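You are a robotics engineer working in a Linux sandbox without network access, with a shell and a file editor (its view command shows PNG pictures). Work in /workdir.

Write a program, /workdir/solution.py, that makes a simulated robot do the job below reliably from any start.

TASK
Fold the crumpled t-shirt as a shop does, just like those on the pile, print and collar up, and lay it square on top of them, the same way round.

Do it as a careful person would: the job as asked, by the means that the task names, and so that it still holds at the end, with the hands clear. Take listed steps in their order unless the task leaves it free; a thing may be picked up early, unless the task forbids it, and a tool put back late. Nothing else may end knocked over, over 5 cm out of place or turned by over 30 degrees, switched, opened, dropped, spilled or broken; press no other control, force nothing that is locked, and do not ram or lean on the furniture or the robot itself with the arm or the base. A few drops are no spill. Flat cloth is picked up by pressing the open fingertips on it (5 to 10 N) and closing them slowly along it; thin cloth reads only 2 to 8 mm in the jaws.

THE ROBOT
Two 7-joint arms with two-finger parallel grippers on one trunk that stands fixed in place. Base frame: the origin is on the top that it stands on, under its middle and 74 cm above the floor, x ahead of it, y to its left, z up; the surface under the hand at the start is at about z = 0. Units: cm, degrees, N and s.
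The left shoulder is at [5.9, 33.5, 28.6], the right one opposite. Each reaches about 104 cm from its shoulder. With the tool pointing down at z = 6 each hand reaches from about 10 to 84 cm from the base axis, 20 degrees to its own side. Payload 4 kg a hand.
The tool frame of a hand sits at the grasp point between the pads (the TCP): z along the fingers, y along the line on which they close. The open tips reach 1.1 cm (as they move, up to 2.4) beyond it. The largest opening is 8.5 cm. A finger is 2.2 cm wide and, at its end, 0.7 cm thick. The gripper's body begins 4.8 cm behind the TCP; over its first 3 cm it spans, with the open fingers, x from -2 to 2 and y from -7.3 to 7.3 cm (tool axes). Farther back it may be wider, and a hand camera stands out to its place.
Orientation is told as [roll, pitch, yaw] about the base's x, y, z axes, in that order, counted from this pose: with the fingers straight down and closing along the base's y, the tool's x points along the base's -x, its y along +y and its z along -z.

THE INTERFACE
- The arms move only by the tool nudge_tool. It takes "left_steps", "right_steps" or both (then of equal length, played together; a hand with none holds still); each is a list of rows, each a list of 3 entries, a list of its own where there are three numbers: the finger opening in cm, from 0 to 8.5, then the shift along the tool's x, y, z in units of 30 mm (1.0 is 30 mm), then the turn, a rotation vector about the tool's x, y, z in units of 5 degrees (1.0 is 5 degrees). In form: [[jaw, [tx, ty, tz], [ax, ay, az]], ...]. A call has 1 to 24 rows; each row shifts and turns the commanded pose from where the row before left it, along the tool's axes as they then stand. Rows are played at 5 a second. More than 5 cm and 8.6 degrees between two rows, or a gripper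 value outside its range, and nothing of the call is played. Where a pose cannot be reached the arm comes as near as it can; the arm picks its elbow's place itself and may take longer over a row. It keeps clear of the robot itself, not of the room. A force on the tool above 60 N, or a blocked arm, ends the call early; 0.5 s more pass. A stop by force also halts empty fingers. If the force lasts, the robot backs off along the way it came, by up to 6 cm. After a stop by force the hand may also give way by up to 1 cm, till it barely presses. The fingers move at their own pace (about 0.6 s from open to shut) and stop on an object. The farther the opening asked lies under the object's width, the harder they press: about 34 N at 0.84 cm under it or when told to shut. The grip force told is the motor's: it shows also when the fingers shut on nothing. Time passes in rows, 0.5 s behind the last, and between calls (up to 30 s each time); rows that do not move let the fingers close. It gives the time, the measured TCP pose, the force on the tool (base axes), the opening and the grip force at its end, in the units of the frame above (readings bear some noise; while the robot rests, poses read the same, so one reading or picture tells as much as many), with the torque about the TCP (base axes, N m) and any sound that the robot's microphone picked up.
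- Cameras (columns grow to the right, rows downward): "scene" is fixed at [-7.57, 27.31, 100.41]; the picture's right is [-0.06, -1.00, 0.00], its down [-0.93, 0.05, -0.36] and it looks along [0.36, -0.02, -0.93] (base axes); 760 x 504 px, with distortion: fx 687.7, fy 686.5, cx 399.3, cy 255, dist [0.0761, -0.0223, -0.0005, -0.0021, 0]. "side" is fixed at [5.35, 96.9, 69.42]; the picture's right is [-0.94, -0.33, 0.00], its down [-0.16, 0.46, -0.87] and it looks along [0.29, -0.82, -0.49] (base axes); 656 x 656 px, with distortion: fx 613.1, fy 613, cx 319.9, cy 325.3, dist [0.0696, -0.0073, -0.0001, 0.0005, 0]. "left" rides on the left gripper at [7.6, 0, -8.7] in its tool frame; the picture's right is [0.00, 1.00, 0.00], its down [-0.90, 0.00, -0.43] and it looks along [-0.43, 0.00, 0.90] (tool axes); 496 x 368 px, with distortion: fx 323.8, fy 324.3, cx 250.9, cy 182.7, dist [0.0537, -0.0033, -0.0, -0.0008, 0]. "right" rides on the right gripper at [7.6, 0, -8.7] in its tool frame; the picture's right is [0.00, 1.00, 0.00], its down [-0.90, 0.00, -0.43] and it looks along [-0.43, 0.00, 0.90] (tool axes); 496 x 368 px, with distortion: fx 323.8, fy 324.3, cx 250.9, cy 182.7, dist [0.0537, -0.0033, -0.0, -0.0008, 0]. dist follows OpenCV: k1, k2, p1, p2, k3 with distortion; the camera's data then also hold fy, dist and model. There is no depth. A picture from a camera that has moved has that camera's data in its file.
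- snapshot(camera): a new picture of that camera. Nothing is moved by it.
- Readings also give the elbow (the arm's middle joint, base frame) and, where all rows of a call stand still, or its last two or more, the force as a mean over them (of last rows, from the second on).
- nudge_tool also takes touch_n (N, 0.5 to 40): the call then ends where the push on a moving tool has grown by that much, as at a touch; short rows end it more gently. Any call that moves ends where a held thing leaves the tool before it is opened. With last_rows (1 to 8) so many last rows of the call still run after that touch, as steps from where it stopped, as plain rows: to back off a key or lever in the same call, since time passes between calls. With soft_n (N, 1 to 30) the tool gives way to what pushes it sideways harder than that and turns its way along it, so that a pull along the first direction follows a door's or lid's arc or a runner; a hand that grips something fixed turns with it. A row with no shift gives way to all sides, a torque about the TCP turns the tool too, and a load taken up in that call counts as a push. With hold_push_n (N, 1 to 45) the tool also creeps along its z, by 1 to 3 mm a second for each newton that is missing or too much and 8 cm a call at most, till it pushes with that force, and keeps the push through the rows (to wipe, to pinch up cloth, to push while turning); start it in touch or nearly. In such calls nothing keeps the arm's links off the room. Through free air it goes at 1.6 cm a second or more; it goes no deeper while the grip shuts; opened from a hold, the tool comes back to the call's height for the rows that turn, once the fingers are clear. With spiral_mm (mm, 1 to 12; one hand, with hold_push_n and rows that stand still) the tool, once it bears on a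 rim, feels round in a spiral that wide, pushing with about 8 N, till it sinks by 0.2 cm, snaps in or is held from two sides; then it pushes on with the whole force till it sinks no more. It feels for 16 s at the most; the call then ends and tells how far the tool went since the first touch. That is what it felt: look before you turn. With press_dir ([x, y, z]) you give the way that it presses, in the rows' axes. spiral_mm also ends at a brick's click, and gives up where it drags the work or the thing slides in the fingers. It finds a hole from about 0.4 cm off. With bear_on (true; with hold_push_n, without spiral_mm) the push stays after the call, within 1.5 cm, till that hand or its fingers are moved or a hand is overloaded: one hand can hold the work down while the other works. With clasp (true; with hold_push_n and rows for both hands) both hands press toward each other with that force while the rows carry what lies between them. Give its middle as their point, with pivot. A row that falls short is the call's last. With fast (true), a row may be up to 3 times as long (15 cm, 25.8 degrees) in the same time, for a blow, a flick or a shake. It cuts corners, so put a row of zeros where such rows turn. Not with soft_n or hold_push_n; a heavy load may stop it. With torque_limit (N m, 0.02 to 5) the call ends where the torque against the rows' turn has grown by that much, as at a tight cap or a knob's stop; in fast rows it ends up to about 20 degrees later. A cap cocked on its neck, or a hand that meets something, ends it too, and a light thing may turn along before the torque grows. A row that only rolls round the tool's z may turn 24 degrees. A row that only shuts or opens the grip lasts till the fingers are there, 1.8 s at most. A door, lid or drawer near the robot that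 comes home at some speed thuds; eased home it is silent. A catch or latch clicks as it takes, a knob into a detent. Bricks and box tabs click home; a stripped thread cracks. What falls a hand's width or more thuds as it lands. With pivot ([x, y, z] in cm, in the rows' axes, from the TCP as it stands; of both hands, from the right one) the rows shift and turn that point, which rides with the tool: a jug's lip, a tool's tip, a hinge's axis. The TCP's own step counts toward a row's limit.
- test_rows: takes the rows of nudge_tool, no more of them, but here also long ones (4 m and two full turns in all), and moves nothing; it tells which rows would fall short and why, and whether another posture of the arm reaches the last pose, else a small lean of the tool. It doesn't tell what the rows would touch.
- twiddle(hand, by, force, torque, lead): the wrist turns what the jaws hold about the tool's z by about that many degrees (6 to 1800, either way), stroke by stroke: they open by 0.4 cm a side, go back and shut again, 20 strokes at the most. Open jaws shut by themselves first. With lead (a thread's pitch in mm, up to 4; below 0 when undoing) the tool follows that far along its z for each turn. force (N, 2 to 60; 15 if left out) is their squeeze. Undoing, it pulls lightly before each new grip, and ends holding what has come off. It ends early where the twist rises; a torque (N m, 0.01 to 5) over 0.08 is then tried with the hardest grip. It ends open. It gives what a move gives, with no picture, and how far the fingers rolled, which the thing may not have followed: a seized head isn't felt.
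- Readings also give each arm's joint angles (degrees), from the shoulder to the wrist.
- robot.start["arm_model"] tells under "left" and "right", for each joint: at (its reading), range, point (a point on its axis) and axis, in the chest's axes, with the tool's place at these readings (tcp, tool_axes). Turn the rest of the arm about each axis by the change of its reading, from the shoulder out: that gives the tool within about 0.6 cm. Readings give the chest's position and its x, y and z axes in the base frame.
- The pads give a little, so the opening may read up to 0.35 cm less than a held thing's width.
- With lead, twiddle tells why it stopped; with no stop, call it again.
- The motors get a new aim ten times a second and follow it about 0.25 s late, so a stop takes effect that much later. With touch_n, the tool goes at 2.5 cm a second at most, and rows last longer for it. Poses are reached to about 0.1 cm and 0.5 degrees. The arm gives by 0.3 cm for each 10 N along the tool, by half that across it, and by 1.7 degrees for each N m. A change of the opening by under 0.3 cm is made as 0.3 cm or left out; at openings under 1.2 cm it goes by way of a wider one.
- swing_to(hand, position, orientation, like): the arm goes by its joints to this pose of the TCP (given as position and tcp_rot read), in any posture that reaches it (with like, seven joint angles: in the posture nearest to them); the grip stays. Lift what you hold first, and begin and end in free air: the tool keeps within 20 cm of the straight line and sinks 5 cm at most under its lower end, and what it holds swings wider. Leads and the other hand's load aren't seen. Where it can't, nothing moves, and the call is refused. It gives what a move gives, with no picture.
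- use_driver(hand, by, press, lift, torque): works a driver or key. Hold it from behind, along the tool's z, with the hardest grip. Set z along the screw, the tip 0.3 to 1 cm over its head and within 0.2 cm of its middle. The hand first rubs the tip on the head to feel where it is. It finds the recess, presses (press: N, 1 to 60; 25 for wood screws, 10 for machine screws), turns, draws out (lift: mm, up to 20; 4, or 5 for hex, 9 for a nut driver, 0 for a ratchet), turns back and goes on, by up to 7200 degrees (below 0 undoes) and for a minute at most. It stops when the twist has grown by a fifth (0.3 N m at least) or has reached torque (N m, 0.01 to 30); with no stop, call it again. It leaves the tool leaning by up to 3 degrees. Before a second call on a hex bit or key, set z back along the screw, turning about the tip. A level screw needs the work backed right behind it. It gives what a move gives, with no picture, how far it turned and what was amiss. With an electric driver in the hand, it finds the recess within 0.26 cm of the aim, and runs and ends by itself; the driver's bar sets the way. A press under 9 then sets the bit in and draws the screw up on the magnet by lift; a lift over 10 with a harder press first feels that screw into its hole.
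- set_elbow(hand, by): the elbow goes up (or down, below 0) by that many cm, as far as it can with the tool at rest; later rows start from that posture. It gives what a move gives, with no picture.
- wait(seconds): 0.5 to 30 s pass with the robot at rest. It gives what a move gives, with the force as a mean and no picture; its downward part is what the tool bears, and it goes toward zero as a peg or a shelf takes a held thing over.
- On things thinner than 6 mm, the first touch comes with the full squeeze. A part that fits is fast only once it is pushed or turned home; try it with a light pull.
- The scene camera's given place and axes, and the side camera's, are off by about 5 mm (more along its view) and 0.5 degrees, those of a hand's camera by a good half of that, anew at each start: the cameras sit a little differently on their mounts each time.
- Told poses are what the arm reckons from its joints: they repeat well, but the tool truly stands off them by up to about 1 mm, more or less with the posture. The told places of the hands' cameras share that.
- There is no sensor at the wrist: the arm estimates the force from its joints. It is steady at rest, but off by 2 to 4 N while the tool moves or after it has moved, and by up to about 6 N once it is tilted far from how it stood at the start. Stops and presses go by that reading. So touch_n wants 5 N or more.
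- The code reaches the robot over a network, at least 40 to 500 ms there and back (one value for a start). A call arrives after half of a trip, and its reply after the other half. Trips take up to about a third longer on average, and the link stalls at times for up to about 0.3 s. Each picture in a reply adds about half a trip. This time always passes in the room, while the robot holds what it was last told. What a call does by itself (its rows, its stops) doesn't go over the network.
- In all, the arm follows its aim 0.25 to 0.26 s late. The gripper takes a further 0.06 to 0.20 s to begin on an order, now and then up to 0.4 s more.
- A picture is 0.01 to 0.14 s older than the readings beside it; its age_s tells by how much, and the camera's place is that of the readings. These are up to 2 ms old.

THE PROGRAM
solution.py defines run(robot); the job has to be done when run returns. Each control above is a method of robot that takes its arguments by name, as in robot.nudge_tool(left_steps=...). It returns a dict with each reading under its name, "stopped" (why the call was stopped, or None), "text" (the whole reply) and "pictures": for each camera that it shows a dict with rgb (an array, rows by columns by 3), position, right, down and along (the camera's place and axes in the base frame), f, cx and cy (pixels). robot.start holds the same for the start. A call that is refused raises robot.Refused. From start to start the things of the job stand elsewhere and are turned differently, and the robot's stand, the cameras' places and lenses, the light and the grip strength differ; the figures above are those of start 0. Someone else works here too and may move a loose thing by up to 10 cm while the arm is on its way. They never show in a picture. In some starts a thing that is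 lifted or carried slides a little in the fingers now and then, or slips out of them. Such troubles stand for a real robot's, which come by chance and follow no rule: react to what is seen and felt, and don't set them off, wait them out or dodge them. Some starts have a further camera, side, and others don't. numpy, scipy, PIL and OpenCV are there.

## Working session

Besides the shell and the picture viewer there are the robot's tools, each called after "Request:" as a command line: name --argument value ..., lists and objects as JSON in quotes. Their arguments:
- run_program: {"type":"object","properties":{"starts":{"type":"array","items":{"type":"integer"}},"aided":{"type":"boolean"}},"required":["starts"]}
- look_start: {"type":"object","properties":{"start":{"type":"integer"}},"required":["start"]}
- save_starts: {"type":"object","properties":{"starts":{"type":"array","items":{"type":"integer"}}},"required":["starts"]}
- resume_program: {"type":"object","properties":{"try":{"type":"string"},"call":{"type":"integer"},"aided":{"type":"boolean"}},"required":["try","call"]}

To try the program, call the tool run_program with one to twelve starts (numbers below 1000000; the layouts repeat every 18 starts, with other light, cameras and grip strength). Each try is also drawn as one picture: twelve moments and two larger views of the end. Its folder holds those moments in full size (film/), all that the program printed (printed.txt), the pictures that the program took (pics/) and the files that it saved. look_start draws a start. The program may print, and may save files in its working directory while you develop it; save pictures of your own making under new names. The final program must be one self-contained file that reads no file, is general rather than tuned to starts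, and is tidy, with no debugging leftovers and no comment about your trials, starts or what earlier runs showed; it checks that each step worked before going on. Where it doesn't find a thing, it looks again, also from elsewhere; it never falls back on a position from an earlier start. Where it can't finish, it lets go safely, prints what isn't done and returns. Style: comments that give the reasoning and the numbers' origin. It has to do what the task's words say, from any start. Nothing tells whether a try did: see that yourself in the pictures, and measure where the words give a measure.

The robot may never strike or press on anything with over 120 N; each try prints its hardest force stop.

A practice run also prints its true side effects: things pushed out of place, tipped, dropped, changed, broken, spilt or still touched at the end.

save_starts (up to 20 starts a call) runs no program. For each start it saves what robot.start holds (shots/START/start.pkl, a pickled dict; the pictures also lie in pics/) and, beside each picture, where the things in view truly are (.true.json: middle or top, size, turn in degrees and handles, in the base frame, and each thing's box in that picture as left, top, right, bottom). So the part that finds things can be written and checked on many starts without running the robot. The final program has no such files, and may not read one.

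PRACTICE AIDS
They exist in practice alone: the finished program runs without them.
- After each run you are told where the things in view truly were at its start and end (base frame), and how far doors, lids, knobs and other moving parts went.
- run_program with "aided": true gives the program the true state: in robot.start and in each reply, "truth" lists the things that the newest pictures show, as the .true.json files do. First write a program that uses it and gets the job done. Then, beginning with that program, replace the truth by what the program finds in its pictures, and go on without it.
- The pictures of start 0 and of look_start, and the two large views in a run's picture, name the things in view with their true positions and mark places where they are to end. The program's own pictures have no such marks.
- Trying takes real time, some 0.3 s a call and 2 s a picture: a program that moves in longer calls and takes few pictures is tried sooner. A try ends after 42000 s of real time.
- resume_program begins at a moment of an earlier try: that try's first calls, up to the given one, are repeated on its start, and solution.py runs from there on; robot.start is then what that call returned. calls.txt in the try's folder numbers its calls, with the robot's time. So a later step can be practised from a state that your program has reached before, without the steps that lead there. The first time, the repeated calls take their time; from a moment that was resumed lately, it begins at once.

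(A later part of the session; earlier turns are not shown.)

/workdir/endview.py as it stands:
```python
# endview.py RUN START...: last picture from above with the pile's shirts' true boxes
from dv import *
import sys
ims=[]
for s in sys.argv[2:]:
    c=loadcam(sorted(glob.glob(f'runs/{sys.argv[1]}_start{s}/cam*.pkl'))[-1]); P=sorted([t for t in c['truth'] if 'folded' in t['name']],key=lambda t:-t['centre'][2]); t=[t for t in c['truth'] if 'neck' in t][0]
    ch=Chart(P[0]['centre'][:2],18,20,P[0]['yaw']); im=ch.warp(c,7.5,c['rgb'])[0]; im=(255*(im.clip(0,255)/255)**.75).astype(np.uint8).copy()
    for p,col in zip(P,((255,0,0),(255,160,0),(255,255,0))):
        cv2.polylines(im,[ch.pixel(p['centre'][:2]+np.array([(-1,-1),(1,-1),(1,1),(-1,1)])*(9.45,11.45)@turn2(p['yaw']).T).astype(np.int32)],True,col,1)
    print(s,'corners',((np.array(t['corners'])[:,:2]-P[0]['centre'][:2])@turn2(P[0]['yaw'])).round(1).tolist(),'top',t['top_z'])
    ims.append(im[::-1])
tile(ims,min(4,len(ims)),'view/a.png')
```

```bash
cd /workdir && export OMP_NUM_THREADS=1 OPENBLAS_NUM_THREADS=1 && (timeout 570 python3 dry.py 1 2 4 5 6 7 8 > /tmp/d1.txt 2>&1 & timeout 570 python3 dry.py 9 11 12 13 14 15 16 > /tmp/d2.txt 2>&1; wait; cat /tmp/d1.txt /tmp/d2.txt | cut -c1-140); python3 dry.py view 17 0 3 10 2
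```

```text
LAY tip cost 0.4 [36. 12.] 104 flip False ['right'] strain 0.3 slack 1.6
LAY pair cost 1.2 [45.  0.] 44 flip True ['left', 'right'] strain 0.3 slack 1.1
LAY side cost 8.0 [45.  3.] 44 flip False ['right', 'left'] strain 3.9 slack 0.8
LAY fold cost 4.7 [51. -6.] 60 flip False ['right', 'left'] strain 2.0 slack 0.8
TUCK [[8.4, -2.9], [8.4, -38.5]] ['right', 'left'] strain 0.9 slack 2.6
TOW cost 4.1 ['left', 'right'] strain 2.4 slack 1.3 [[[4.0, 7.0], [-9.0, 18.0]], [[0.0, 0.0], [-18.0, -9.0]]]
== 1 38 s
LAY tip cost 0.1 [48. 33.] 60 flip False ['left'] strain 0.0 slack 2.5
LAY pair cost 0.1 [ 51. -21.] 0 flip True ['left', 'right'] strain 0.0 slack 1.3
LAY side cost 3.4 [27. 21.] 105 flip False ['left', 'right'] strain 2.3 slack 1.0
LAY fold cost 8.7 [48. -9.] 345 flip False ['left', 'right'] strain 1.6 slack 1.8
TUCK [[-8.4, -3.0], [-8.4, -38.5]] ['left', 'right'] strain 2.8 slack 1.1
TOW cost 8.1 ['left', 'right'] strain 14.9 slack 0.1 [[[-15.0, 4.0], [54.0, 27.0]], [[8.0, -2.0], [-9.0, 0.0]]]
== 2 35 s
LAY tip cost 0.3 [45. 33.] 60 flip False ['left'] strain 0.0 slack 1.3
LAY pair cost 0.3 [ 48. -21.] 0 flip True ['left', 'right'] strain 0.4 slack 0.9
LAY apex cost 3.9 [21. 24.] 105 flip False ['right', 'left'] strain 3.4 slack 0.7
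LAY side cost 8.2 [ 33. -15.] 285 flip False ['right', 'left'] strain 3.3 slack 0.9
LAY fold cost 10.9 [42.  0.] 0 flip False ['left', 'right'] strain 1.6 slack 0.9
TUCK [[-8.4, -2.7], [-8.4, -38.3]] ['left', 'right'] strain 3.3 slack 0.8
TOW cost 8.5 ['left', 'right'] strain 14.1 slack 0.0 [[[-16.0, 0.0], [54.0, 27.0]], [[8.0, -0.0], [-27.0, 0.0]]]
== 4 50 s
LAY tip cost 0.3 [42. 27.] 89 flip False ['right'] strain 0.0 slack 1.1
LAY pair cost 0.1 [51. 27.] -1 flip True ['left', 'right'] strain 0.2 slack 1.7
LAY side cost 4.0 [15. 30.] 134 flip False ['left', 'right'] strain 3.1 slack 0.8
LAY fold cost 6.7 [45. 15.] 344 flip False ['left', 'right'] strain 0.7 slack 2.1
TUCK [[-8.4, -3.0], [-8.4, -38.5]] ['left', 'right'] strain 1.5 slack 0.9
TOW cost 6.2 ['right', 'left'] strain 7.6 slack 0.1 [[[0.0, -0.0], [-27.0, 27.0]], [[8.0, -2.0], [18.0, 9.0]]]
== 5 51 s
LAY tip cost 0.1 [42. 24.] 91 flip False ['right'] strain 0.0 slack 1.1
LAY pair cost 0.0 [51. 21.] 1 flip True ['left', 'right'] strain 0.0 slack 1.9
LAY side cost 3.2 [21. 27.] 121 flip False ['left', 'right'] strain 2.5 slack 1.0
LAY fold cost 5.8 [ 36. -12.] 271 flip False ['left', 'right'] strain 2.3 slack 0.7
TUCK [[-8.5, -2.9], [-8.5, -38.3]] ['left', 'right'] strain 0.8 slack 1.9
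TOW cost 4.3 ['left', 'right'] strain 5.4 slack 0.9 [[[-0.0, 8.0], [18.0, 9.0]], [[-0.0, 0.0], [0.0, -18.0]]]
== 6 47 s
LAY tip cost 0.9 [48. 30.] 30 flip False ['right'] strain 0.4 slack 1.8
LAY pair cost 0.3 [51. 24.] 0 flip True ['left', 'right'] strain 0.2 slack 1.0
LAY side cost 9.2 [15. 45.] 180 flip False ['left', 'right'] strain 3.7 slack 0.6
LAY fold cost 6.9 [45. 18.] 345 flip False ['left', 'right'] strain 0.7 slack 1.3
TUCK [[-8.4, -3.0], [-8.4, -38.5]] ['left', 'right'] strain 1.4 slack 1.3
TOW cost 7.1 ['left', 'right'] strain 7.9 slack 0.5 [[[8.0, -2.0], [18.0, 27.0]], [[23.0, -6.0], [9.0, 9.0]]]
== 7 31 s
LAY tip cost 1.4 [51. -9.] 330 flip False ['left'] strain 0.0 slack 1.0
LAY pair cost 10.6 [15.  3.] 136 flip False ['right', 'left'] strain 4.5 slack 0.1
LAY side cost 40.5 [ 6. -3.] 150 flip False ['right', 'left'] strain 4.1 slack 0.2
LAY fold cost 21.5 [18.  3.] 136 flip False ['right', 'left'] strain 19.0 slack 0.1
TUCK [[8.4, -2.9], [8.4, -38.5]] ['left', 'right'] strain 2.5 slack 1.1
TOW cost 3.2 ['left', 'right'] strain 3.2 slack 1.2 [[[0.0, -0.0], [-9.0, 9.0]], [[6.0, -6.0], [0.0, -9.0]]]
== 8 25 s
LAY tip cost 0.1 [45. 33.] 60 flip False ['left'] strain 0.0 slack 1.1
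LAY pair cost 0.1 [45. 12.] 345 flip True ['left', 'right'] strain 0.0 slack 2.1
LAY side cost 3.9 [33. 18.] 90 flip False ['left', 'right'] strain 2.4 slack 0.6
LAY fold cost 6.1 [ 33. -24.] 255 flip False ['right', 'left'] strain 2.1 slack 0.5
TUCK [[-8.4, -3.0], [-8.4, -38.5]] ['right', 'left'] strain 1.3 slack 1.3
TOW cost 5.9 ['left', 'right'] strain 7.1 slack 1.0 [[[4.0, 15.0], [27.0, 9.0]], [[2.0, 8.0], [0.0, -9.0]]]
== 9 51 s
LAY tip cost 0.6 [ 57. -12.] 345 flip False ['left'] strain 0.0 slack 1.4
LAY pair cost 0.8 [45. -3.] 45 flip False ['right', 'left'] strain 0.1 slack 2.0
LAY side cost 3.9 [ 15. -27.] 225 flip False ['right', 'left'] strain 2.6 slack 0.7
LAY fold cost 6.7 [39. -3.] 60 flip False ['right', 'left'] strain 1.5 slack 0.6
TUCK [[8.5, -2.9], [8.5, -38.5]] ['right', 'left'] strain 0.9 slack 1.1
TOW cost 7.6 ['left', 'right'] strain 10.8 slack 0.1 [[[12.0, 21.0], [-18.0, 36.0]], [[0.0, 0.0], [0.0, -9.0]]]
== 11 27 s
LAY tip cost 0.0 [42. 21.] 90 flip False ['right'] strain 0.0 slack 1.2
LAY pair cost 0.0 [51. 24.] 0 flip True ['left', 'right'] strain 0.0 slack 2.3
LAY side cost 3.5 [21. 27.] 120 flip False ['left', 'right'] strain 2.5 slack 1.0
LAY fold cost 6.3 [48. -9.] 345 flip False ['left', 'right'] strain 1.3 slack 1.6
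TUCK [[-8.4, -3.0], [-8.4, -38.5]] ['left', 'right'] strain 2.8 slack 1.1
TOW cost 5.7 ['left', 'right'] strain 8.7 slack 0.8 [[[-8.0, 2.0], [27.0, 27.0]], [[15.0, -4.0], [0.0, -18.0]]]
== 12 42 s
LAY tip cost 0.6 [33.  6.] 120 flip False ['right'] strain 0.2 slack 2.0
LAY pair cost 3.5 [39.  3.] 60 flip True ['left', 'right'] strain 1.3 slack 0.7
LAY side cost 11.9 [45.  3.] 45 flip False ['right', 'left'] strain 4.5 slack 1.0
LAY fold cost 7.0 [54. -9.] 60 flip False ['right', 'left'] strain 3.5 slack 1.2
TUCK [[8.5, -2.9], [8.5, -38.5]] ['right', 'left'] strain 0.8 slack 2.6
TOW cost 3.3 ['left', 'right'] strain 6.3 slack 0.5 [[[4.0, 7.0], [0.0, 27.0]], [[-8.0, -14.0], [0.0, -9.0]]]
== 13 31 s
LAY tip cost 7.3 [12. 15.] 0 flip False ['left'] strain 4.4 slack 0.6
LAY tip cost 4.0 [-12.  15.] 180 flip False ['left'] strain 0.7 slack 0.9
LAY tip cost 3.3 [12. 15.] 0 flip False ['left'] strain 1.3 slack 0.8
LAY tip cost 4.0 [-12.  15.] 180 flip False ['left'] strain 0.7 slack 0.9
LAY tip cost 3.3 [12. 15.] 0 flip False ['left'] strain 1.3 slack 0.8
LAY tip cost 4.0 [-12.  15.] 180 flip False ['left'] strain 0.7 slack 0.9
LAY tip cost 3.3 [12. 15.] 0 flip False ['left'] strain 1.3 slack 0.8
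LAY tip cost 4.0 [-12.  15.] 180 flip False ['left'] strain 0.7 slack 0.9
LAY tip cost 3.3 [12. 15.] 0 flip False ['left'] strain 1.3 slack 0.8
LAY tip cost 4.0 [-12.  15.] 180 flip False ['left'] strain 0.7 slack 0.9
Trouble: the shirt would not lie flat

Traceback (most recent call last):
  File "<string>", line 1629, in run
  File "<string>", line 1591, in run
  File "<string>", line 1572, in run
  File "<string>", line 1483, in run
Trouble: the shirt would not lie flat

== 14 18 s
LAY tip cost 0.1 [45. 33.] 60 flip False ['left'] strain 0.0 slack 2.0
LAY pair cost 0.0 [ 48. -36.] 345 flip True ['left', 'right'] strain 0.0 slack 1.1
LAY side cost 2.9 [30. 21.] 105 flip False ['left', 'right'] strain 1.8 slack 1.6
LAY side cost 1.9 [30. 21.] 105 flip False ['left', 'right'] strain 1.0 slack 1.3
LAY side cost 1.9 [30. 21.] 105 flip False ['left', 'right'] strain 1.0 slack 1.3
LAY side cost 1.9 [30. 21.] 105 flip False ['left', 'right'] strain 1.0 slack 1.3
LAY side cost 1.9 [30. 21.] 105 flip False ['left', 'right'] strain 1.0 slack 1.3
LAY apex cost 0.2 [51.  0.] 0 flip False ['right', 'left'] strain 0.0 slack 1.1
LAY apex cost 0.7 [48. 12.] 15 flip True ['left', 'right'] strain 0.2 slack 1.1
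LAY tip cost 0.0 [ 45. -36.] 315 flip False ['right'] strain 0.0 slack 1.5
Trouble: the shirt would not lie flat

Traceback (most recent call last):
  File "<string>", line 1629, in run
  File "<string>", line 1591, in run
  File "<string>", line 1572, in run
  File "<string>", line 1483, in run
Trouble: the shirt would not lie flat

== 15 263 s
LAY tip cost 5.5 [ 51. -18.] 330 flip False ['left'] strain 0.3 slack 1.0
LAY tip cost 1.4 [18. 12.] 134 flip False ['right'] strain 0.2 slack 1.8
LAY tip cost 0.4 [ 54. -18.] 330 flip False ['right'] strain 0.0 slack 1.1
LAY tip cost 1.3 [18. 12.] 134 flip False ['right'] strain 0.2 slack 1.6
LAY tip cost 0.4 [ 54. -18.] 330 flip False ['right'] strain 0.0 slack 1.1
LAY tip cost 1.3 [18. 12.] 134 flip False ['right'] strain 0.2 slack 1.6
LAY tip cost 0.4 [ 54. -18.] 330 flip False ['right'] strain 0.0 slack 1.1
LAY tip cost 1.3 [18. 12.] 134 flip False ['right'] strain 0.2 slack 1.6
LAY tip cost 0.4 [ 54. -18.] 330 flip False ['right'] strain 0.0 slack 1.1
LAY tip cost 1.3 [18. 12.] 134 flip False ['right'] strain 0.2 slack 1.6
Trouble: the shirt would not lie flat

Traceback (most recent call last):
  File "<string>", line 1629, in run
  File "<string>", line 1591, in run
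  File "<string>", line 1572, in run
  File "<string>", line 1483, in run
Trouble: the shirt would not lie flat

== 16 18 s
```

View /workdir/view/a.png

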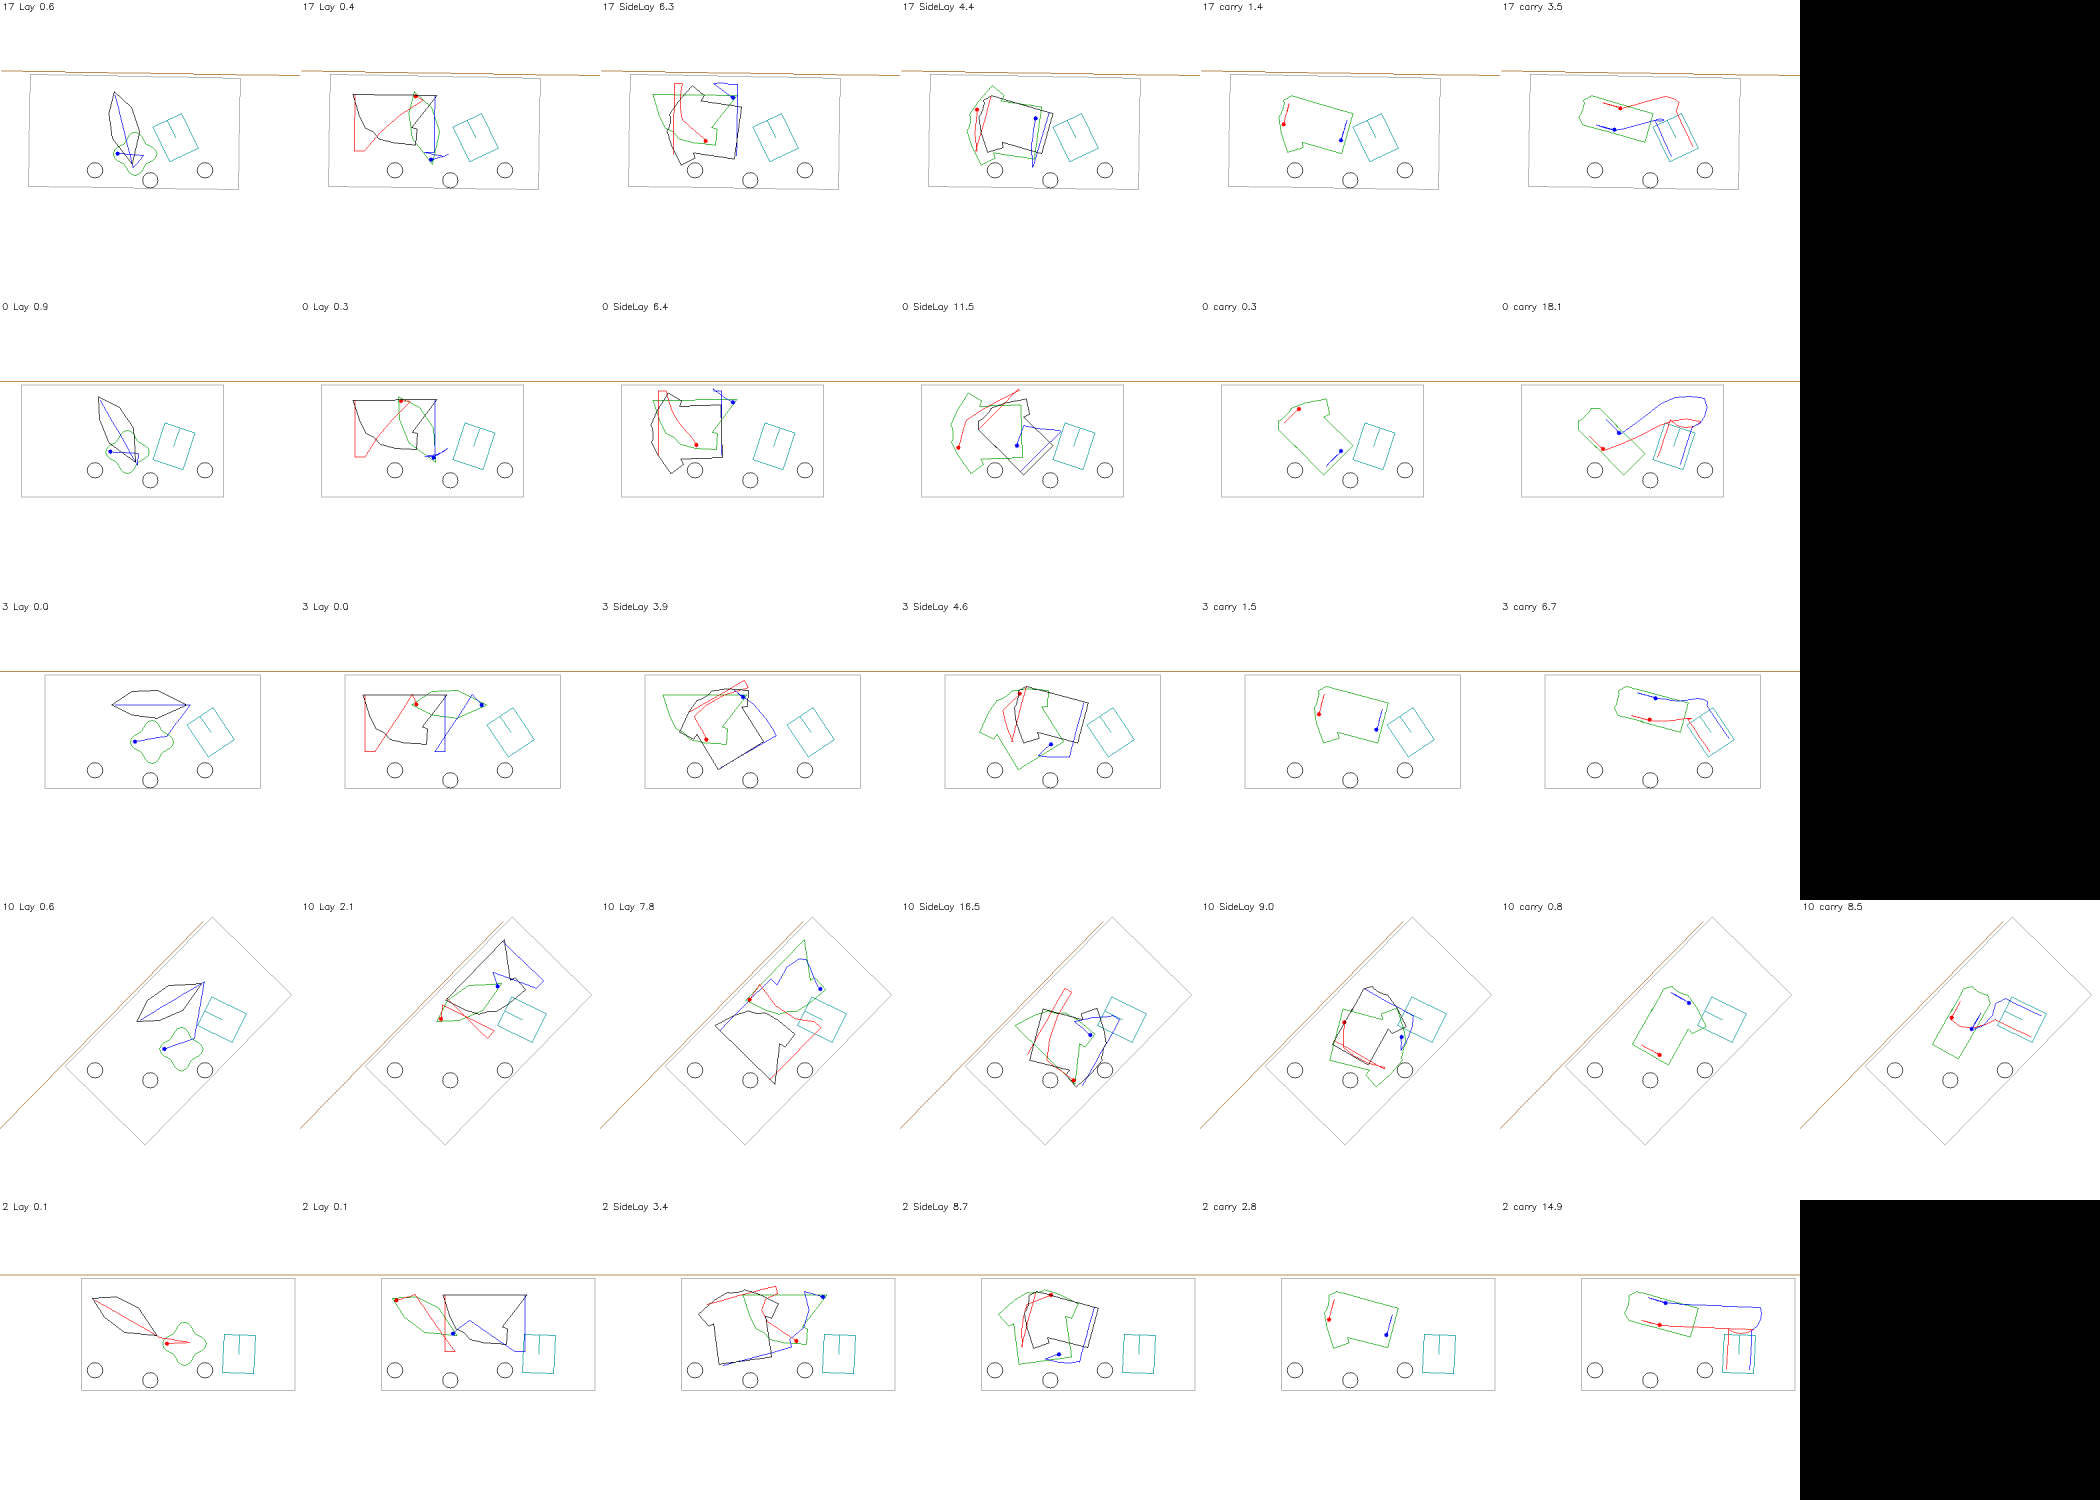

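Request:
run_program --starts '[17,3,7,12,2,13,5,1]' --aided true

```text
start 17: the program ran to its end; ended at 292 s after 91 calls; force stops 0; side effects: none; picture: runs/016_start17/film.png
truly, at the start (base frame, cm): teal t-shirt middle [15.7, 9.0, 2.6], its own corners (two of the hem, then the upper outer ends) [[17.4, 8.0, 0.1], [15.0, 14.3, 0.1], [13.5, 18.2, 0.5], [21.0, 0.6, 0.1]], the middle of its top edge [17.6, 20.3, 0.1], 24% lying open; folded teal t-shirt middle [25.5, -15.4, 5.2], turned -65.0 degrees; folded teal t-shirt middle [25.4, -15.9, 3.1], turned -64.0 degrees; folded teal t-shirt middle [26.2, -16.1, 1.0], turned -67.0 degrees
truly, at the end (base frame, cm): teal t-shirt middle [24.3, -16.0, 7.2], its own corners (two of the hem, then the upper outer ends) [[30.6, -6.4, 7.2], [35.7, -18.1, 7.2], [28.6, -12.6, 6.8], [29.1, -15.9, 7.6]], the middle of its top edge [33.7, -11.7, 6.9], 31% lying open; folded teal t-shirt middle [25.5, -15.4, 5.2], turned -66.0 degrees; folded teal t-shirt middle [25.4, -15.9, 3.1], turned -64.0 degrees; folded teal t-shirt middle [26.2, -16.1, 1.0], turned -67.0 degrees

start 3: the program ran to its end; ended at 444 s after 143 calls; force stops 0; side effects: none; picture: runs/016_start3/film.png
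truly, at the start (base frame, cm): teal t-shirt middle [22.8, -1.2, 2.6], its own corners (two of the hem, then the upper outer ends) [[24.7, -1.6, 0.1], [20.6, 3.6, 0.1], [17.9, 6.9, 0.5], [30.3, -7.6, 0.1]], the middle of its top edge [21.3, 10.2, 0.1], 24% lying open; folded teal t-shirt middle [28.6, -36.4, 5.2], turned -56.0 degrees; folded teal t-shirt middle [28.4, -36.9, 3.1], turned -55.0 degrees; folded teal t-shirt middle [29.2, -37.0, 1.0], turned -57.0 degrees
truly, at the end (base frame, cm): teal t-shirt middle [37.2, 1.7, 0.9], its own corners (two of the hem, then the upper outer ends) [[45.5, 24.8, 0.8], [23.2, 17.2, 0.2], [21.7, -4.4, 0.1], [55.2, -7.7, 2.2]], the middle of its top edge [38.9, -12.3, 0.2], 73% lying open; folded teal t-shirt middle [28.6, -36.4, 5.2], turned -56.0 degrees; folded teal t-shirt middle [28.4, -36.9, 3.1], turned -55.0 degrees; folded teal t-shirt middle [29.2, -37.0, 1.0], turned -57.0 degrees
n.py", line 1629, in run
    try: _run(_Spy(robot))
         ~~~~^^^^^^^^^^^^^
  File "solution.py", line 1591, in run
    _job(robot)
    ~~~~^^^^^^^
  File "solution.py", line 1572, in run
    Job(Arms(robot, Room())).run()
    ~~~~~~~~~~~~~~~~~~~~~~~~~~~~^^
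  File "solution.py", line 1483, in run
    raise Trouble('the shirt would not lie flat')
<run_path>.Trouble: the shirt would not lie flat

start 7: the program ran to its end; ended at 227 s after 67 calls; force stops 0; side effects: club tee is still touched; picture: runs/016_start7/film.png
truly, at the start (base frame, cm): teal t-shirt middle [20.5, 18.7, 2.6], its own corners (two of the hem, then the upper outer ends) [[21.9, 17.4, 0.1], [21.1, 24.0, 0.1], [20.5, 28.2, 0.5], [23.6, 9.4, 0.1]], the middle of its top edge [25.1, 29.3, 0.1], 24% lying open; folded teal t-shirt middle [27.6, -14.1, 5.2], turned -124.0 degrees; folded teal t-shirt middle [27.3, -13.6, 3.1], turned -122.0 degrees; folded teal t-shirt middle [27.5, -14.4, 1.0], turned -125.0 degrees
truly, at the end (base frame, cm): teal t-shirt middle [31.4, 45.1, 0.6], its own corners (two of the hem, then the upper outer ends) [[34.9, 65.6, 0.2], [14.7, 61.1, 0.2], [15.7, 30.0, 1.6], [57.0, 42.4, 1.0]], the middle of its top edge [37.4, 27.0, 0.2], 86% lying open; folded teal t-shirt middle [27.3, -13.6, 3.1], turned -122.0 degrees; folded teal t-shirt middle [27.6, -14.1, 5.2], turned -124.0 degrees
orm
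    arms.must_play(carry.paths(first, end), stride=3.2 if self.known and not end else 4.4)
    ~~~~~~~~~~~~~~^^^^^^^^^^^^^^^^^^^^^^^^^^^^^^^^^^^^^^^^^^^^^^^^^^^^^^^^^^^^^^^^^^^^^^^^
  File "solution.py", line 651, in must_play
    raise Trouble('an arm did not get along its way: %s' % (self.state['stopped'] or 'out of reach'))
<run_path>.Trouble: an arm did not get along its way: out of reach

start 12: the program ran to its end; ended at 421 s after 118 calls; force stops 0; side effects: none; picture: runs/016_start12/film.png
truly, at the start (base frame, cm): teal t-shirt middle [23.5, -4.0, 2.6], its own corners (two of the hem, then the upper outer ends) [[25.4, -4.4, 0.1], [21.2, 0.8, 0.1], [18.6, 4.1, 0.5], [31.1, -10.4, 0.1]], the middle of its top edge [21.9, 7.4, 0.1], 24% lying open; folded teal t-shirt middle [26.2, -38.7, 5.2], turned -81.0 degrees; folded teal t-shirt middle [26.2, -38.2, 3.1], turned -80.0 degrees; folded teal t-shirt middle [26.9, -38.7, 1.0], turned -83.0 degrees
truly, at the end (base frame, cm): teal t-shirt middle [24.3, -38.0, 7.4], its own corners (two of the hem, then the upper outer ends) [[31.2, -27.6, 5.7], [35.6, -39.9, 7.2], [27.2, -34.4, 6.8], [29.2, -37.9, 7.8]], the middle of its top edge [35.1, -36.3, 6.7], 29% lying open; folded teal t-shirt middle [25.2, -38.9, 5.2], turned -85.0 degrees; folded teal t-shirt middle [26.2, -38.2, 3.1], turned -80.0 degrees; folded teal t-shirt middle [26.9, -38.7, 1.0], turned -83.0 degrees

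start 2: the program ran to its end; ended at 496 s after 144 calls; force stops 0; side effects: none; picture: runs/016_start2/film.png
truly, at the start (base frame, cm): teal t-shirt middle [21.7, -20.6, 2.6], its own corners (two of the hem, then the upper outer ends) [[23.5, -21.2, 0.1], [19.8, -15.6, 0.1], [17.5, -12.1, 0.5], [28.6, -27.6, 0.1]], the middle of its top edge [21.1, -9.1, 0.1], 24% lying open; folded teal t-shirt middle [15.6, -53.4, 5.2], turned -93.0 degrees; folded teal t-shirt middle [15.5, -53.6, 3.1], turned -92.0 degrees; folded teal t-shirt middle [16.0, -54.4, 1.0], turned -94.0 degrees
truly, at the end (base frame, cm): teal t-shirt middle [39.9, -23.0, 1.6], its own corners (two of the hem, then the upper outer ends) [[26.7, -1.6, 0.2], [33.1, -18.8, 0.1], [46.9, -39.3, 0.1], [42.8, -18.8, 0.8]], the middle of its top edge [48.5, -37.3, 1.1], 40% lying open
n.py", line 1629, in run
    try: _run(_Spy(robot))
         ~~~~^^^^^^^^^^^^^
  File "solution.py", line 1591, in run
    _job(robot)
    ~~~~^^^^^^^
  File "solution.py", line 1572, in run
    Job(Arms(robot, Room())).run()
    ~~~~~~~~~~~~~~~~~~~~~~~~~~~~^^
  File "solution.py", line 1483, in run
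    raise Trouble('the shirt would not lie flat')
<run_path>.Trouble: the shirt would not lie flat

start 13: the program ran to its end; ended at 254 s after 82 calls; force stops 0; side effects: club tee is still touched; picture: runs/016_start13/film.png
truly, at the start (base frame, cm): teal t-shirt middle [23.8, -21.1, 2.6], its own corners (two of the hem, then the upper outer ends) [[25.1, -19.7, 0.1], [18.5, -20.8, 0.1], [14.3, -21.6, 0.5], [33.0, -17.6, 0.1]], the middle of its top edge [13.1, -17.0, 0.1], 24% lying open; folded teal t-shirt middle [38.2, -44.5, 5.2], turned -34.0 degrees; folded teal t-shirt middle [37.8, -44.2, 3.1], turned -33.0 degrees; folded teal t-shirt middle [38.7, -43.9, 1.0], turned -36.0 degrees
truly, at the end (base frame, cm): teal t-shirt middle [32.0, -9.6, 0.7], its own corners (two of the hem, then the upper outer ends) [[10.4, -20.2, 0.2], [24.6, -32.5, 1.1], [53.3, -17.5, 1.4], [39.7, -3.4, 0.4]], the middle of its top edge [43.9, 5.9, 0.2], 70% lying open; folded teal t-shirt middle [38.2, -44.5, 5.2], turned -34.0 degrees; folded teal t-shirt middle [37.8, -44.2, 3.1], turned -33.0 degrees; folded teal t-shirt middle [38.7, -43.9, 1.0], turned -36.0 degrees
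^^^^^^^^^^^^^^^^^^^^^^^^^^^^^^^^^^^^^^^^^^^^^^^^^^^^^^^^^^^^^^^^^^^^^^
  File "solution.py", line 651, in must_play
    raise Trouble('an arm did not get along its way: %s' % (self.state['stopped'] or 'out of reach'))
<run_path>.Trouble: an arm did not get along its way: stopped in row 18 (left hand): the arm was blocked (upper arm on something outside); the commanded pose is now the measured one

start 5: the program ran to its end; ended at 364 s after 103 calls; force stops 0; side effects: none; picture: runs/016_start5/film.png
truly, at the start (base frame, cm): teal t-shirt middle [22.6, 16.6, 2.6], its own corners (two of the hem, then the upper outer ends) [[24.3, 15.9, 0.1], [21.1, 21.7, 0.1], [19.0, 25.4, 0.5], [29.0, 9.0, 0.1]], the middle of its top edge [22.9, 28.1, 0.1], 24% lying open; folded teal t-shirt middle [28.1, -26.5, 5.2], turned -98.0 degrees; folded teal t-shirt middle [27.9, -27.1, 3.1], turned -97.0 degrees; folded teal t-shirt middle [28.4, -27.9, 1.0], turned -100.0 degrees
truly, at the end (base frame, cm): teal t-shirt middle [27.1, -26.4, 7.3], its own corners (two of the hem, then the upper outer ends) [[36.8, -23.1, 7.4], [34.7, -35.8, 6.9], [32.8, -26.5, 7.2], [30.8, -28.0, 6.7]], the middle of its top edge [37.7, -27.2, 6.4], 30% lying open; folded teal t-shirt middle [25.7, -26.3, 5.2], turned -96.0 degrees; folded teal t-shirt middle [27.9, -27.1, 3.1], turned -97.0 degrees; folded teal t-shirt middle [28.4, -27.9, 1.0], turned -100.0 degrees

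start 1: the program ran to its end; ended at 482 s after 140 calls; force stops 0; side effects: none; picture: runs/016_start1/film.png
truly, at the start (base frame, cm): teal t-shirt middle [24.6, -16.5, 2.6], its own corners (two of the hem, then the upper outer ends) [[26.2, -15.4, 0.1], [19.6, -14.8, 0.1], [15.3, -14.5, 0.5], [34.5, -15.4, 0.1]], the middle of its top edge [15.2, -9.8, 0.1], 24% lying open; folded teal t-shirt middle [35.6, -44.8, 5.2], turned -79.0 degrees; folded teal t-shirt middle [35.1, -44.7, 3.1], turned -77.0 degrees; folded teal t-shirt middle [35.8, -45.2, 1.0], turned -80.0 degrees
truly, at the end (base frame, cm): teal t-shirt middle [53.0, -17.3, 0.9], its own corners (two of the hem, then the upper outer ends) [[41.6, 3.6, 1.0], [35.2, -6.1, 0.2], [61.6, -25.5, 0.1], [57.5, -25.8, 0.1]], the middle of its top edge [66.1, -31.9, 0.2], 52% lying open; folded teal t-shirt middle [35.6, -44.8, 5.2], turned -79.0 degrees; folded teal t-shirt middle [35.1, -44.7, 3.1], turned -77.0 degrees; folded teal t-shirt middle [35.8, -45.2, 1.0], turned -80.0 degrees
n.py", line 1629, in run
    try: _run(_Spy(robot))
         ~~~~^^^^^^^^^^^^^
  File "solution.py", line 1591, in run
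    _job(robot)
    ~~~~^^^^^^^
  File "solution.py", line 1572, in run
    Job(Arms(robot, Room())).run()
    ~~~~~~~~~~~~~~~~~~~~~~~~~~~~^^
  File "solution.py", line 1483, in run
    raise Trouble('the shirt would not lie flat')
<run_path>.Trouble: the shirt would not lie flat
```

```bash
cd /workdir && python3 endview.py 016 17 12 5; for s in 17 12 5; do echo == $s; grep -v '^   \|^SEE end' runs/016_start$s/log.txt | cut -c1-330 | sed 's/np.float64//g; s/\[0\.[0-9]*, \[\[.*//' ; grep -o 'real=[0-9]*' runs/016_start$s/log.txt | tail -1; done
```

```text
17 corners [[-10.3, 8.6], [-9.3, -11.3], [9.8, -10.8], [10.6, 8.5]] top 9.3
12 corners [[-12.6, 6.0], [-8.8, -10.4], [10.5, -8.2], [6.2, 11.3]] top 10.3
5 corners [[-9.7, -8.0], [7.9, -9.1], [11.9, 8.9], [-9.6, 12.2]] top 9.7
== 17
VARIANT 17 {'side': 'mid', 'fold': 8.5}
SEE 0 area 333 blue 0 
agreement 0.45 neck 0.31 {-1: (0.0), 1: (0.0)}
LAY tip cost 0.3 [48. 18.] 285 flip False ['left'] strain 0.0 slack 1.5
held True
SEE 1 area 529 blue 0 
agreement 0.43 neck 1.00 {-1: (0.0), 1: (0.0)}
LAY pair cost 0.1 [51. 33.] 0 flip True ['right', 'left'] strain 0.1 slack 2.0
span 39.5
held True
SEE 2 area 1009 blue 0 
agreement 0.53 neck 0.00 {-1: (1.0), 1: (1.0)}
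LAY side cost 6.7 [39. 39.] 75 flip True ['right', 'left'] strain 3.4 slack 0.8
span 27.3
held True
SEE 3 area 1218 blue 34 
FOLD? folded [] flat [1] skew 2.2 [[6.4, 13.4, 19.1, 18.5, 15.8, 15.4, 15.2, 15.0, 14.8, 14.6, 14.5, 15.5], [17.9, 22.8, 24.5, 22.6, 20.0, 15.6, 15.7, 15.8, 15.8, 15.9, 15.9, 15.6]] [[-6.4, -5.2, -1.7, 0.3, -1.1], [-41.4, -41.3, -41.0, -40.8, -40.8]]
LAY fold cost 8.4 [45. 18.] 345 flip False ['left', 'right'] strain 3.2 slack 0.4
held True
SEE 4 area 1032 blue 38 
FOLD? folded [1] flat [-1] skew 1.7 [[18.7, 23.4, 23.3, 22.0, 20.4, 15.7, 15.5, 15.1, 15.0, 14.9, 14.9, 14.8], [8.9, 8.9, 8.9, 8.5, 8.1, 8.4, 8.4, 8.5, 8.5, 8.6, 8.9, 8.9]] [[-1.2, -0.4, -1.2, -0.2, -1.3], [-41.8, -41.7, -41.5, -41.3, -41.1]]
TUCK [[-8.9, -4.2], [-8.9, -39.0]] ['left', 'right'] strain 1.4 slack 1.3
SEE 5 area 783 blue 35 
FOLD? folded [-1, 1] flat [] skew 1.6 [[9.4, 9.7, 9.7, 9.5, 9.4, 9.5, 9.4, 9.5, 9.6, 9.7, 9.9, 9.9], [9.6, 9.8, 9.7, 9.6, 8.8, 9.0, 9.3, 9.5, 9.7, 9.8, 9.9, 9.9]] [[-1.7, -0.6, -1.5, -0.8, -1.7], [-42.7, -42.8, -42.6, -41.9, -41.5]]
TOW cost 3.8 ['right', 'left'] strain 4.3 slack 0.1 [[[8.0, -2.0], [-18.0, 9.0]], [[15.0, -4.0], [0.0, 0.0]]]
real=3045
== 12
VARIANT 12 {'side': 'shoulder', 'fold': 8.5}
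SEE 0 area 340 blue 0 
agreement 0.44 neck 0.35 {-1: (0.0), 1: (0.0)}
LAY tip cost 0.1 [ 51. -27.] 315 flip False ['right'] strain 0.1 slack 0.9
held True
SEE 1 area 649 blue 0 
agreement 0.45 neck 1.00 {-1: (0.0), 1: (0.0)}
LAY pair cost 0.1 [51. 27.] 0 flip True ['right', 'left'] strain 0.0 slack 1.1
span 39.1
held True
SEE 2 area 882 blue 24 
agreement 0.45 neck 0.69 {-1: (0.0), 1: (1.0)}
LAY side cost 3.0 [ 33. -18.] 270 flip False ['right', 'left'] strain 2.1 slack 0.6
span 33.3
held True
SEE 3 area 1167 blue 40 
FOLD? folded [] flat [] skew 0.8 [[18.4, 21.8, 23.3, 22.4, 20.3, 14.4, 14.1, 13.4, 13.1, 13.0, 12.6, -1.5], [14.8, 15.2, 15.3, 15.4, 15.3, 15.2, 15.3, 15.6, 15.8, 16.1, 16.5, 16.6]] [[-0.8, 0.8, -0.2, 1.2, -0.2], [-36.1, -36.4, -37.0, -37.8, -38.0]]
agreement 0.51 neck 1.00 {-1: (0.2), 1: (1.0)}
LAY side cost 2.8 [ 30. -18.] 255 flip False ['right', 'left'] strain 1.0 slack 1.4
span 26.4
held True
SEE 4 area 1130 blue 40 
FOLD? folded [] flat [] skew 1.9 [[19.4, 23.0, 23.9, 22.3, 20.3, 15.6, 15.5, 15.5, 15.7, 16.0, 16.1, 4.1], [13.9, 13.3, 12.7, 12.9, 12.9, 13.1, 13.2, 13.5, 14.0, 13.9, 13.9, 12.8]] [[-0.4, 0.9, -0.7, -0.2, -1.3], [-36.4, -36.9, -38.3, -39.2, -40.2]]
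agreement 0.42 neck 1.00 {-1: (0.9), 1: (0.0)}
LAY side cost 2.0 [51.  0.] 0 flip False ['right', 'left'] strain 1.2 slack 0.8
span 33.2
held True
SEE 5 area 1247 blue 42 
FOLD? folded [] flat [1] skew 1.2 [[13.0, 13.2, 13.1, 13.1, 13.2, 13.4, 13.4, 13.1, 12.8, 12.7, 12.9, 13.8], [19.0, 23.1, 23.4, 21.9, 20.5, 16.1, 16.1, 16.0, 15.8, 15.8, 15.9, 16.0]] [[-0.8, 0.5, -0.4, 1.2, -0.2], [-40.8, -41.3, -41.2, -41.3, -41.3]]
LAY fold cost 7.0 [ 30. -21.] 255 flip False ['right', 'left'] strain 1.2 slack 1.0
held True
SEE 6 area 1028 blue 38 
FOLD? folded [1] flat [-1] skew 0.2 [[18.4, 23.1, 23.0, 21.8, 19.9, 15.3, 15.2, 14.9, 14.6, 14.6, 14.6, 14.6], [8.4, 8.2, 8.2, 8.0, 7.9, 7.8, 7.9, 8.0, 8.2, 8.4, 8.3, 8.1]] [[-0.6, 0.5, -0.5, 0.7, -0.7], [-41.9, -42.0, -42.0, -42.3, -41.4]]
TUCK [[-9.4, -3.7], [-9.4, -38.9]] ['right', 'left'] strain 0.8 slack 0.8
SEE 7 area 798 blue 41 
FOLD? folded [-1, 1] flat [] skew 0.8 [[9.8, 10.0, 9.9, 9.9, 9.8, 10.0, 10.0, 10.0, 10.1, 10.1, 10.0, 10.3], [8.7, 8.9, 9.0, 9.1, 9.2, 9.1, 9.1, 9.1, 9.0, 9.1, 9.0, 8.6]] [[-0.5, 0.8, -0.5, 0.9, -0.8], [-43.0, -42.8, -42.0, -42.6, -42.3]]
TOW cost 6.5 ['left', 'right'] strain 7.6 slack 1.3 [[[4.0, 16.0], [27.0, 9.0]], [[2.0, 8.0], [0.0, -18.0]]]
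real=3792
== 5
VARIANT 5 {'side': 'mid', 'fold': 8.5}
SEE 0 area 342 blue 0 
agreement 0.45 neck 0.38 {-1: (0.0), 1: (0.0)}
LAY tip cost 0.2 [48. 18.] 284 flip False ['left'] strain 0.0 slack 1.4
held True
SEE 1 area 674 blue 0 
agreement 0.37 neck 1.00 {-1: (0.15), 1: (0.0)}
LAY pair cost 0.0 [51. 30.] -1 flip False ['right', 'left'] strain 0.0 slack 2.6
span 39.5
held True
SEE 2 area 1023 blue 0 
agreement 0.59 neck 0.00 {-1: (1.0), 1: (1.0)}
LAY side cost 3.6 [30. 24.] 105 flip True ['left', 'right'] strain 1.4 slack 1.0
span 26.0
held True
SEE 3 area 1107 blue 15 
agreement 0.44 neck 1.00 {-1: (0.55), 1: (0.8)}
LAY side cost 3.2 [ 33. -12.] 270 flip False ['left', 'right'] strain 2.1 slack 1.0
span 31.5
held True
SEE 4 area 1283 blue 44 
FOLD? folded [] flat [-1] skew 0.4 [[18.3, 23.0, 23.9, 22.6, 20.6, 16.4, 16.3, 15.9, 15.7, 15.6, 15.9, 16.0], [18.3, 18.4, 17.9, 16.3, 15.0, 14.4, 13.8, 13.3, 13.2, 11.8, 11.0, 9.7]] [[0.0, 1.4, -0.1, 0.9, -0.5], [-41.3, -41.4, -41.5, -41.7, -41.5]]
LAY fold cost 8.8 [36. 15.] 90 flip False ['left', 'right'] strain 1.0 slack 0.9
held True
SEE 5 area 1025 blue 44 
FOLD? folded [-1] flat [1] skew 0.1 [[9.1, 9.1, 8.6, 8.3, 8.1, 8.1, 8.3, 8.3, 8.6, 8.5, 8.8, 9.3], [16.9, 20.9, 23.4, 22.2, 20.2, 14.2, 13.9, 13.9, 14.0, 14.0, 13.5, 13.5]] [[-0.7, 0.3, -0.9, 0.1, -1.4], [-42.7, -42.7, -42.7, -42.4, -42.4]]
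TUCK [[9.0, -4.2], [9.0, -39.6]] ['right', 'left'] strain 0.7 slack 2.1
SEE 6 area 772 blue 43 
FOLD? folded [-1, 1] flat [] skew 0.8 [[9.3, 9.3, 9.3, 9.3, 9.0, 9.3, 9.2, 9.2, 9.5, 9.5, 9.5, 9.7], [9.0, 8.7, 8.7, 8.7, 8.7, 9.0, 9.0, 9.0, 8.8, 9.0, 9.0, 9.0]] [[-0.5, 0.5, -1.0, -0.5, -1.5], [-42.7, -42.7, -42.7, -42.7, -42.7]]
TOW cost 6.5 ['left', 'right'] strain 7.0 slack 0.5 [[[0.0, 16.0], [-18.0, 18.0]], [[-0.0, -8.0], [27.0, 0.0]]]
real=3496
```

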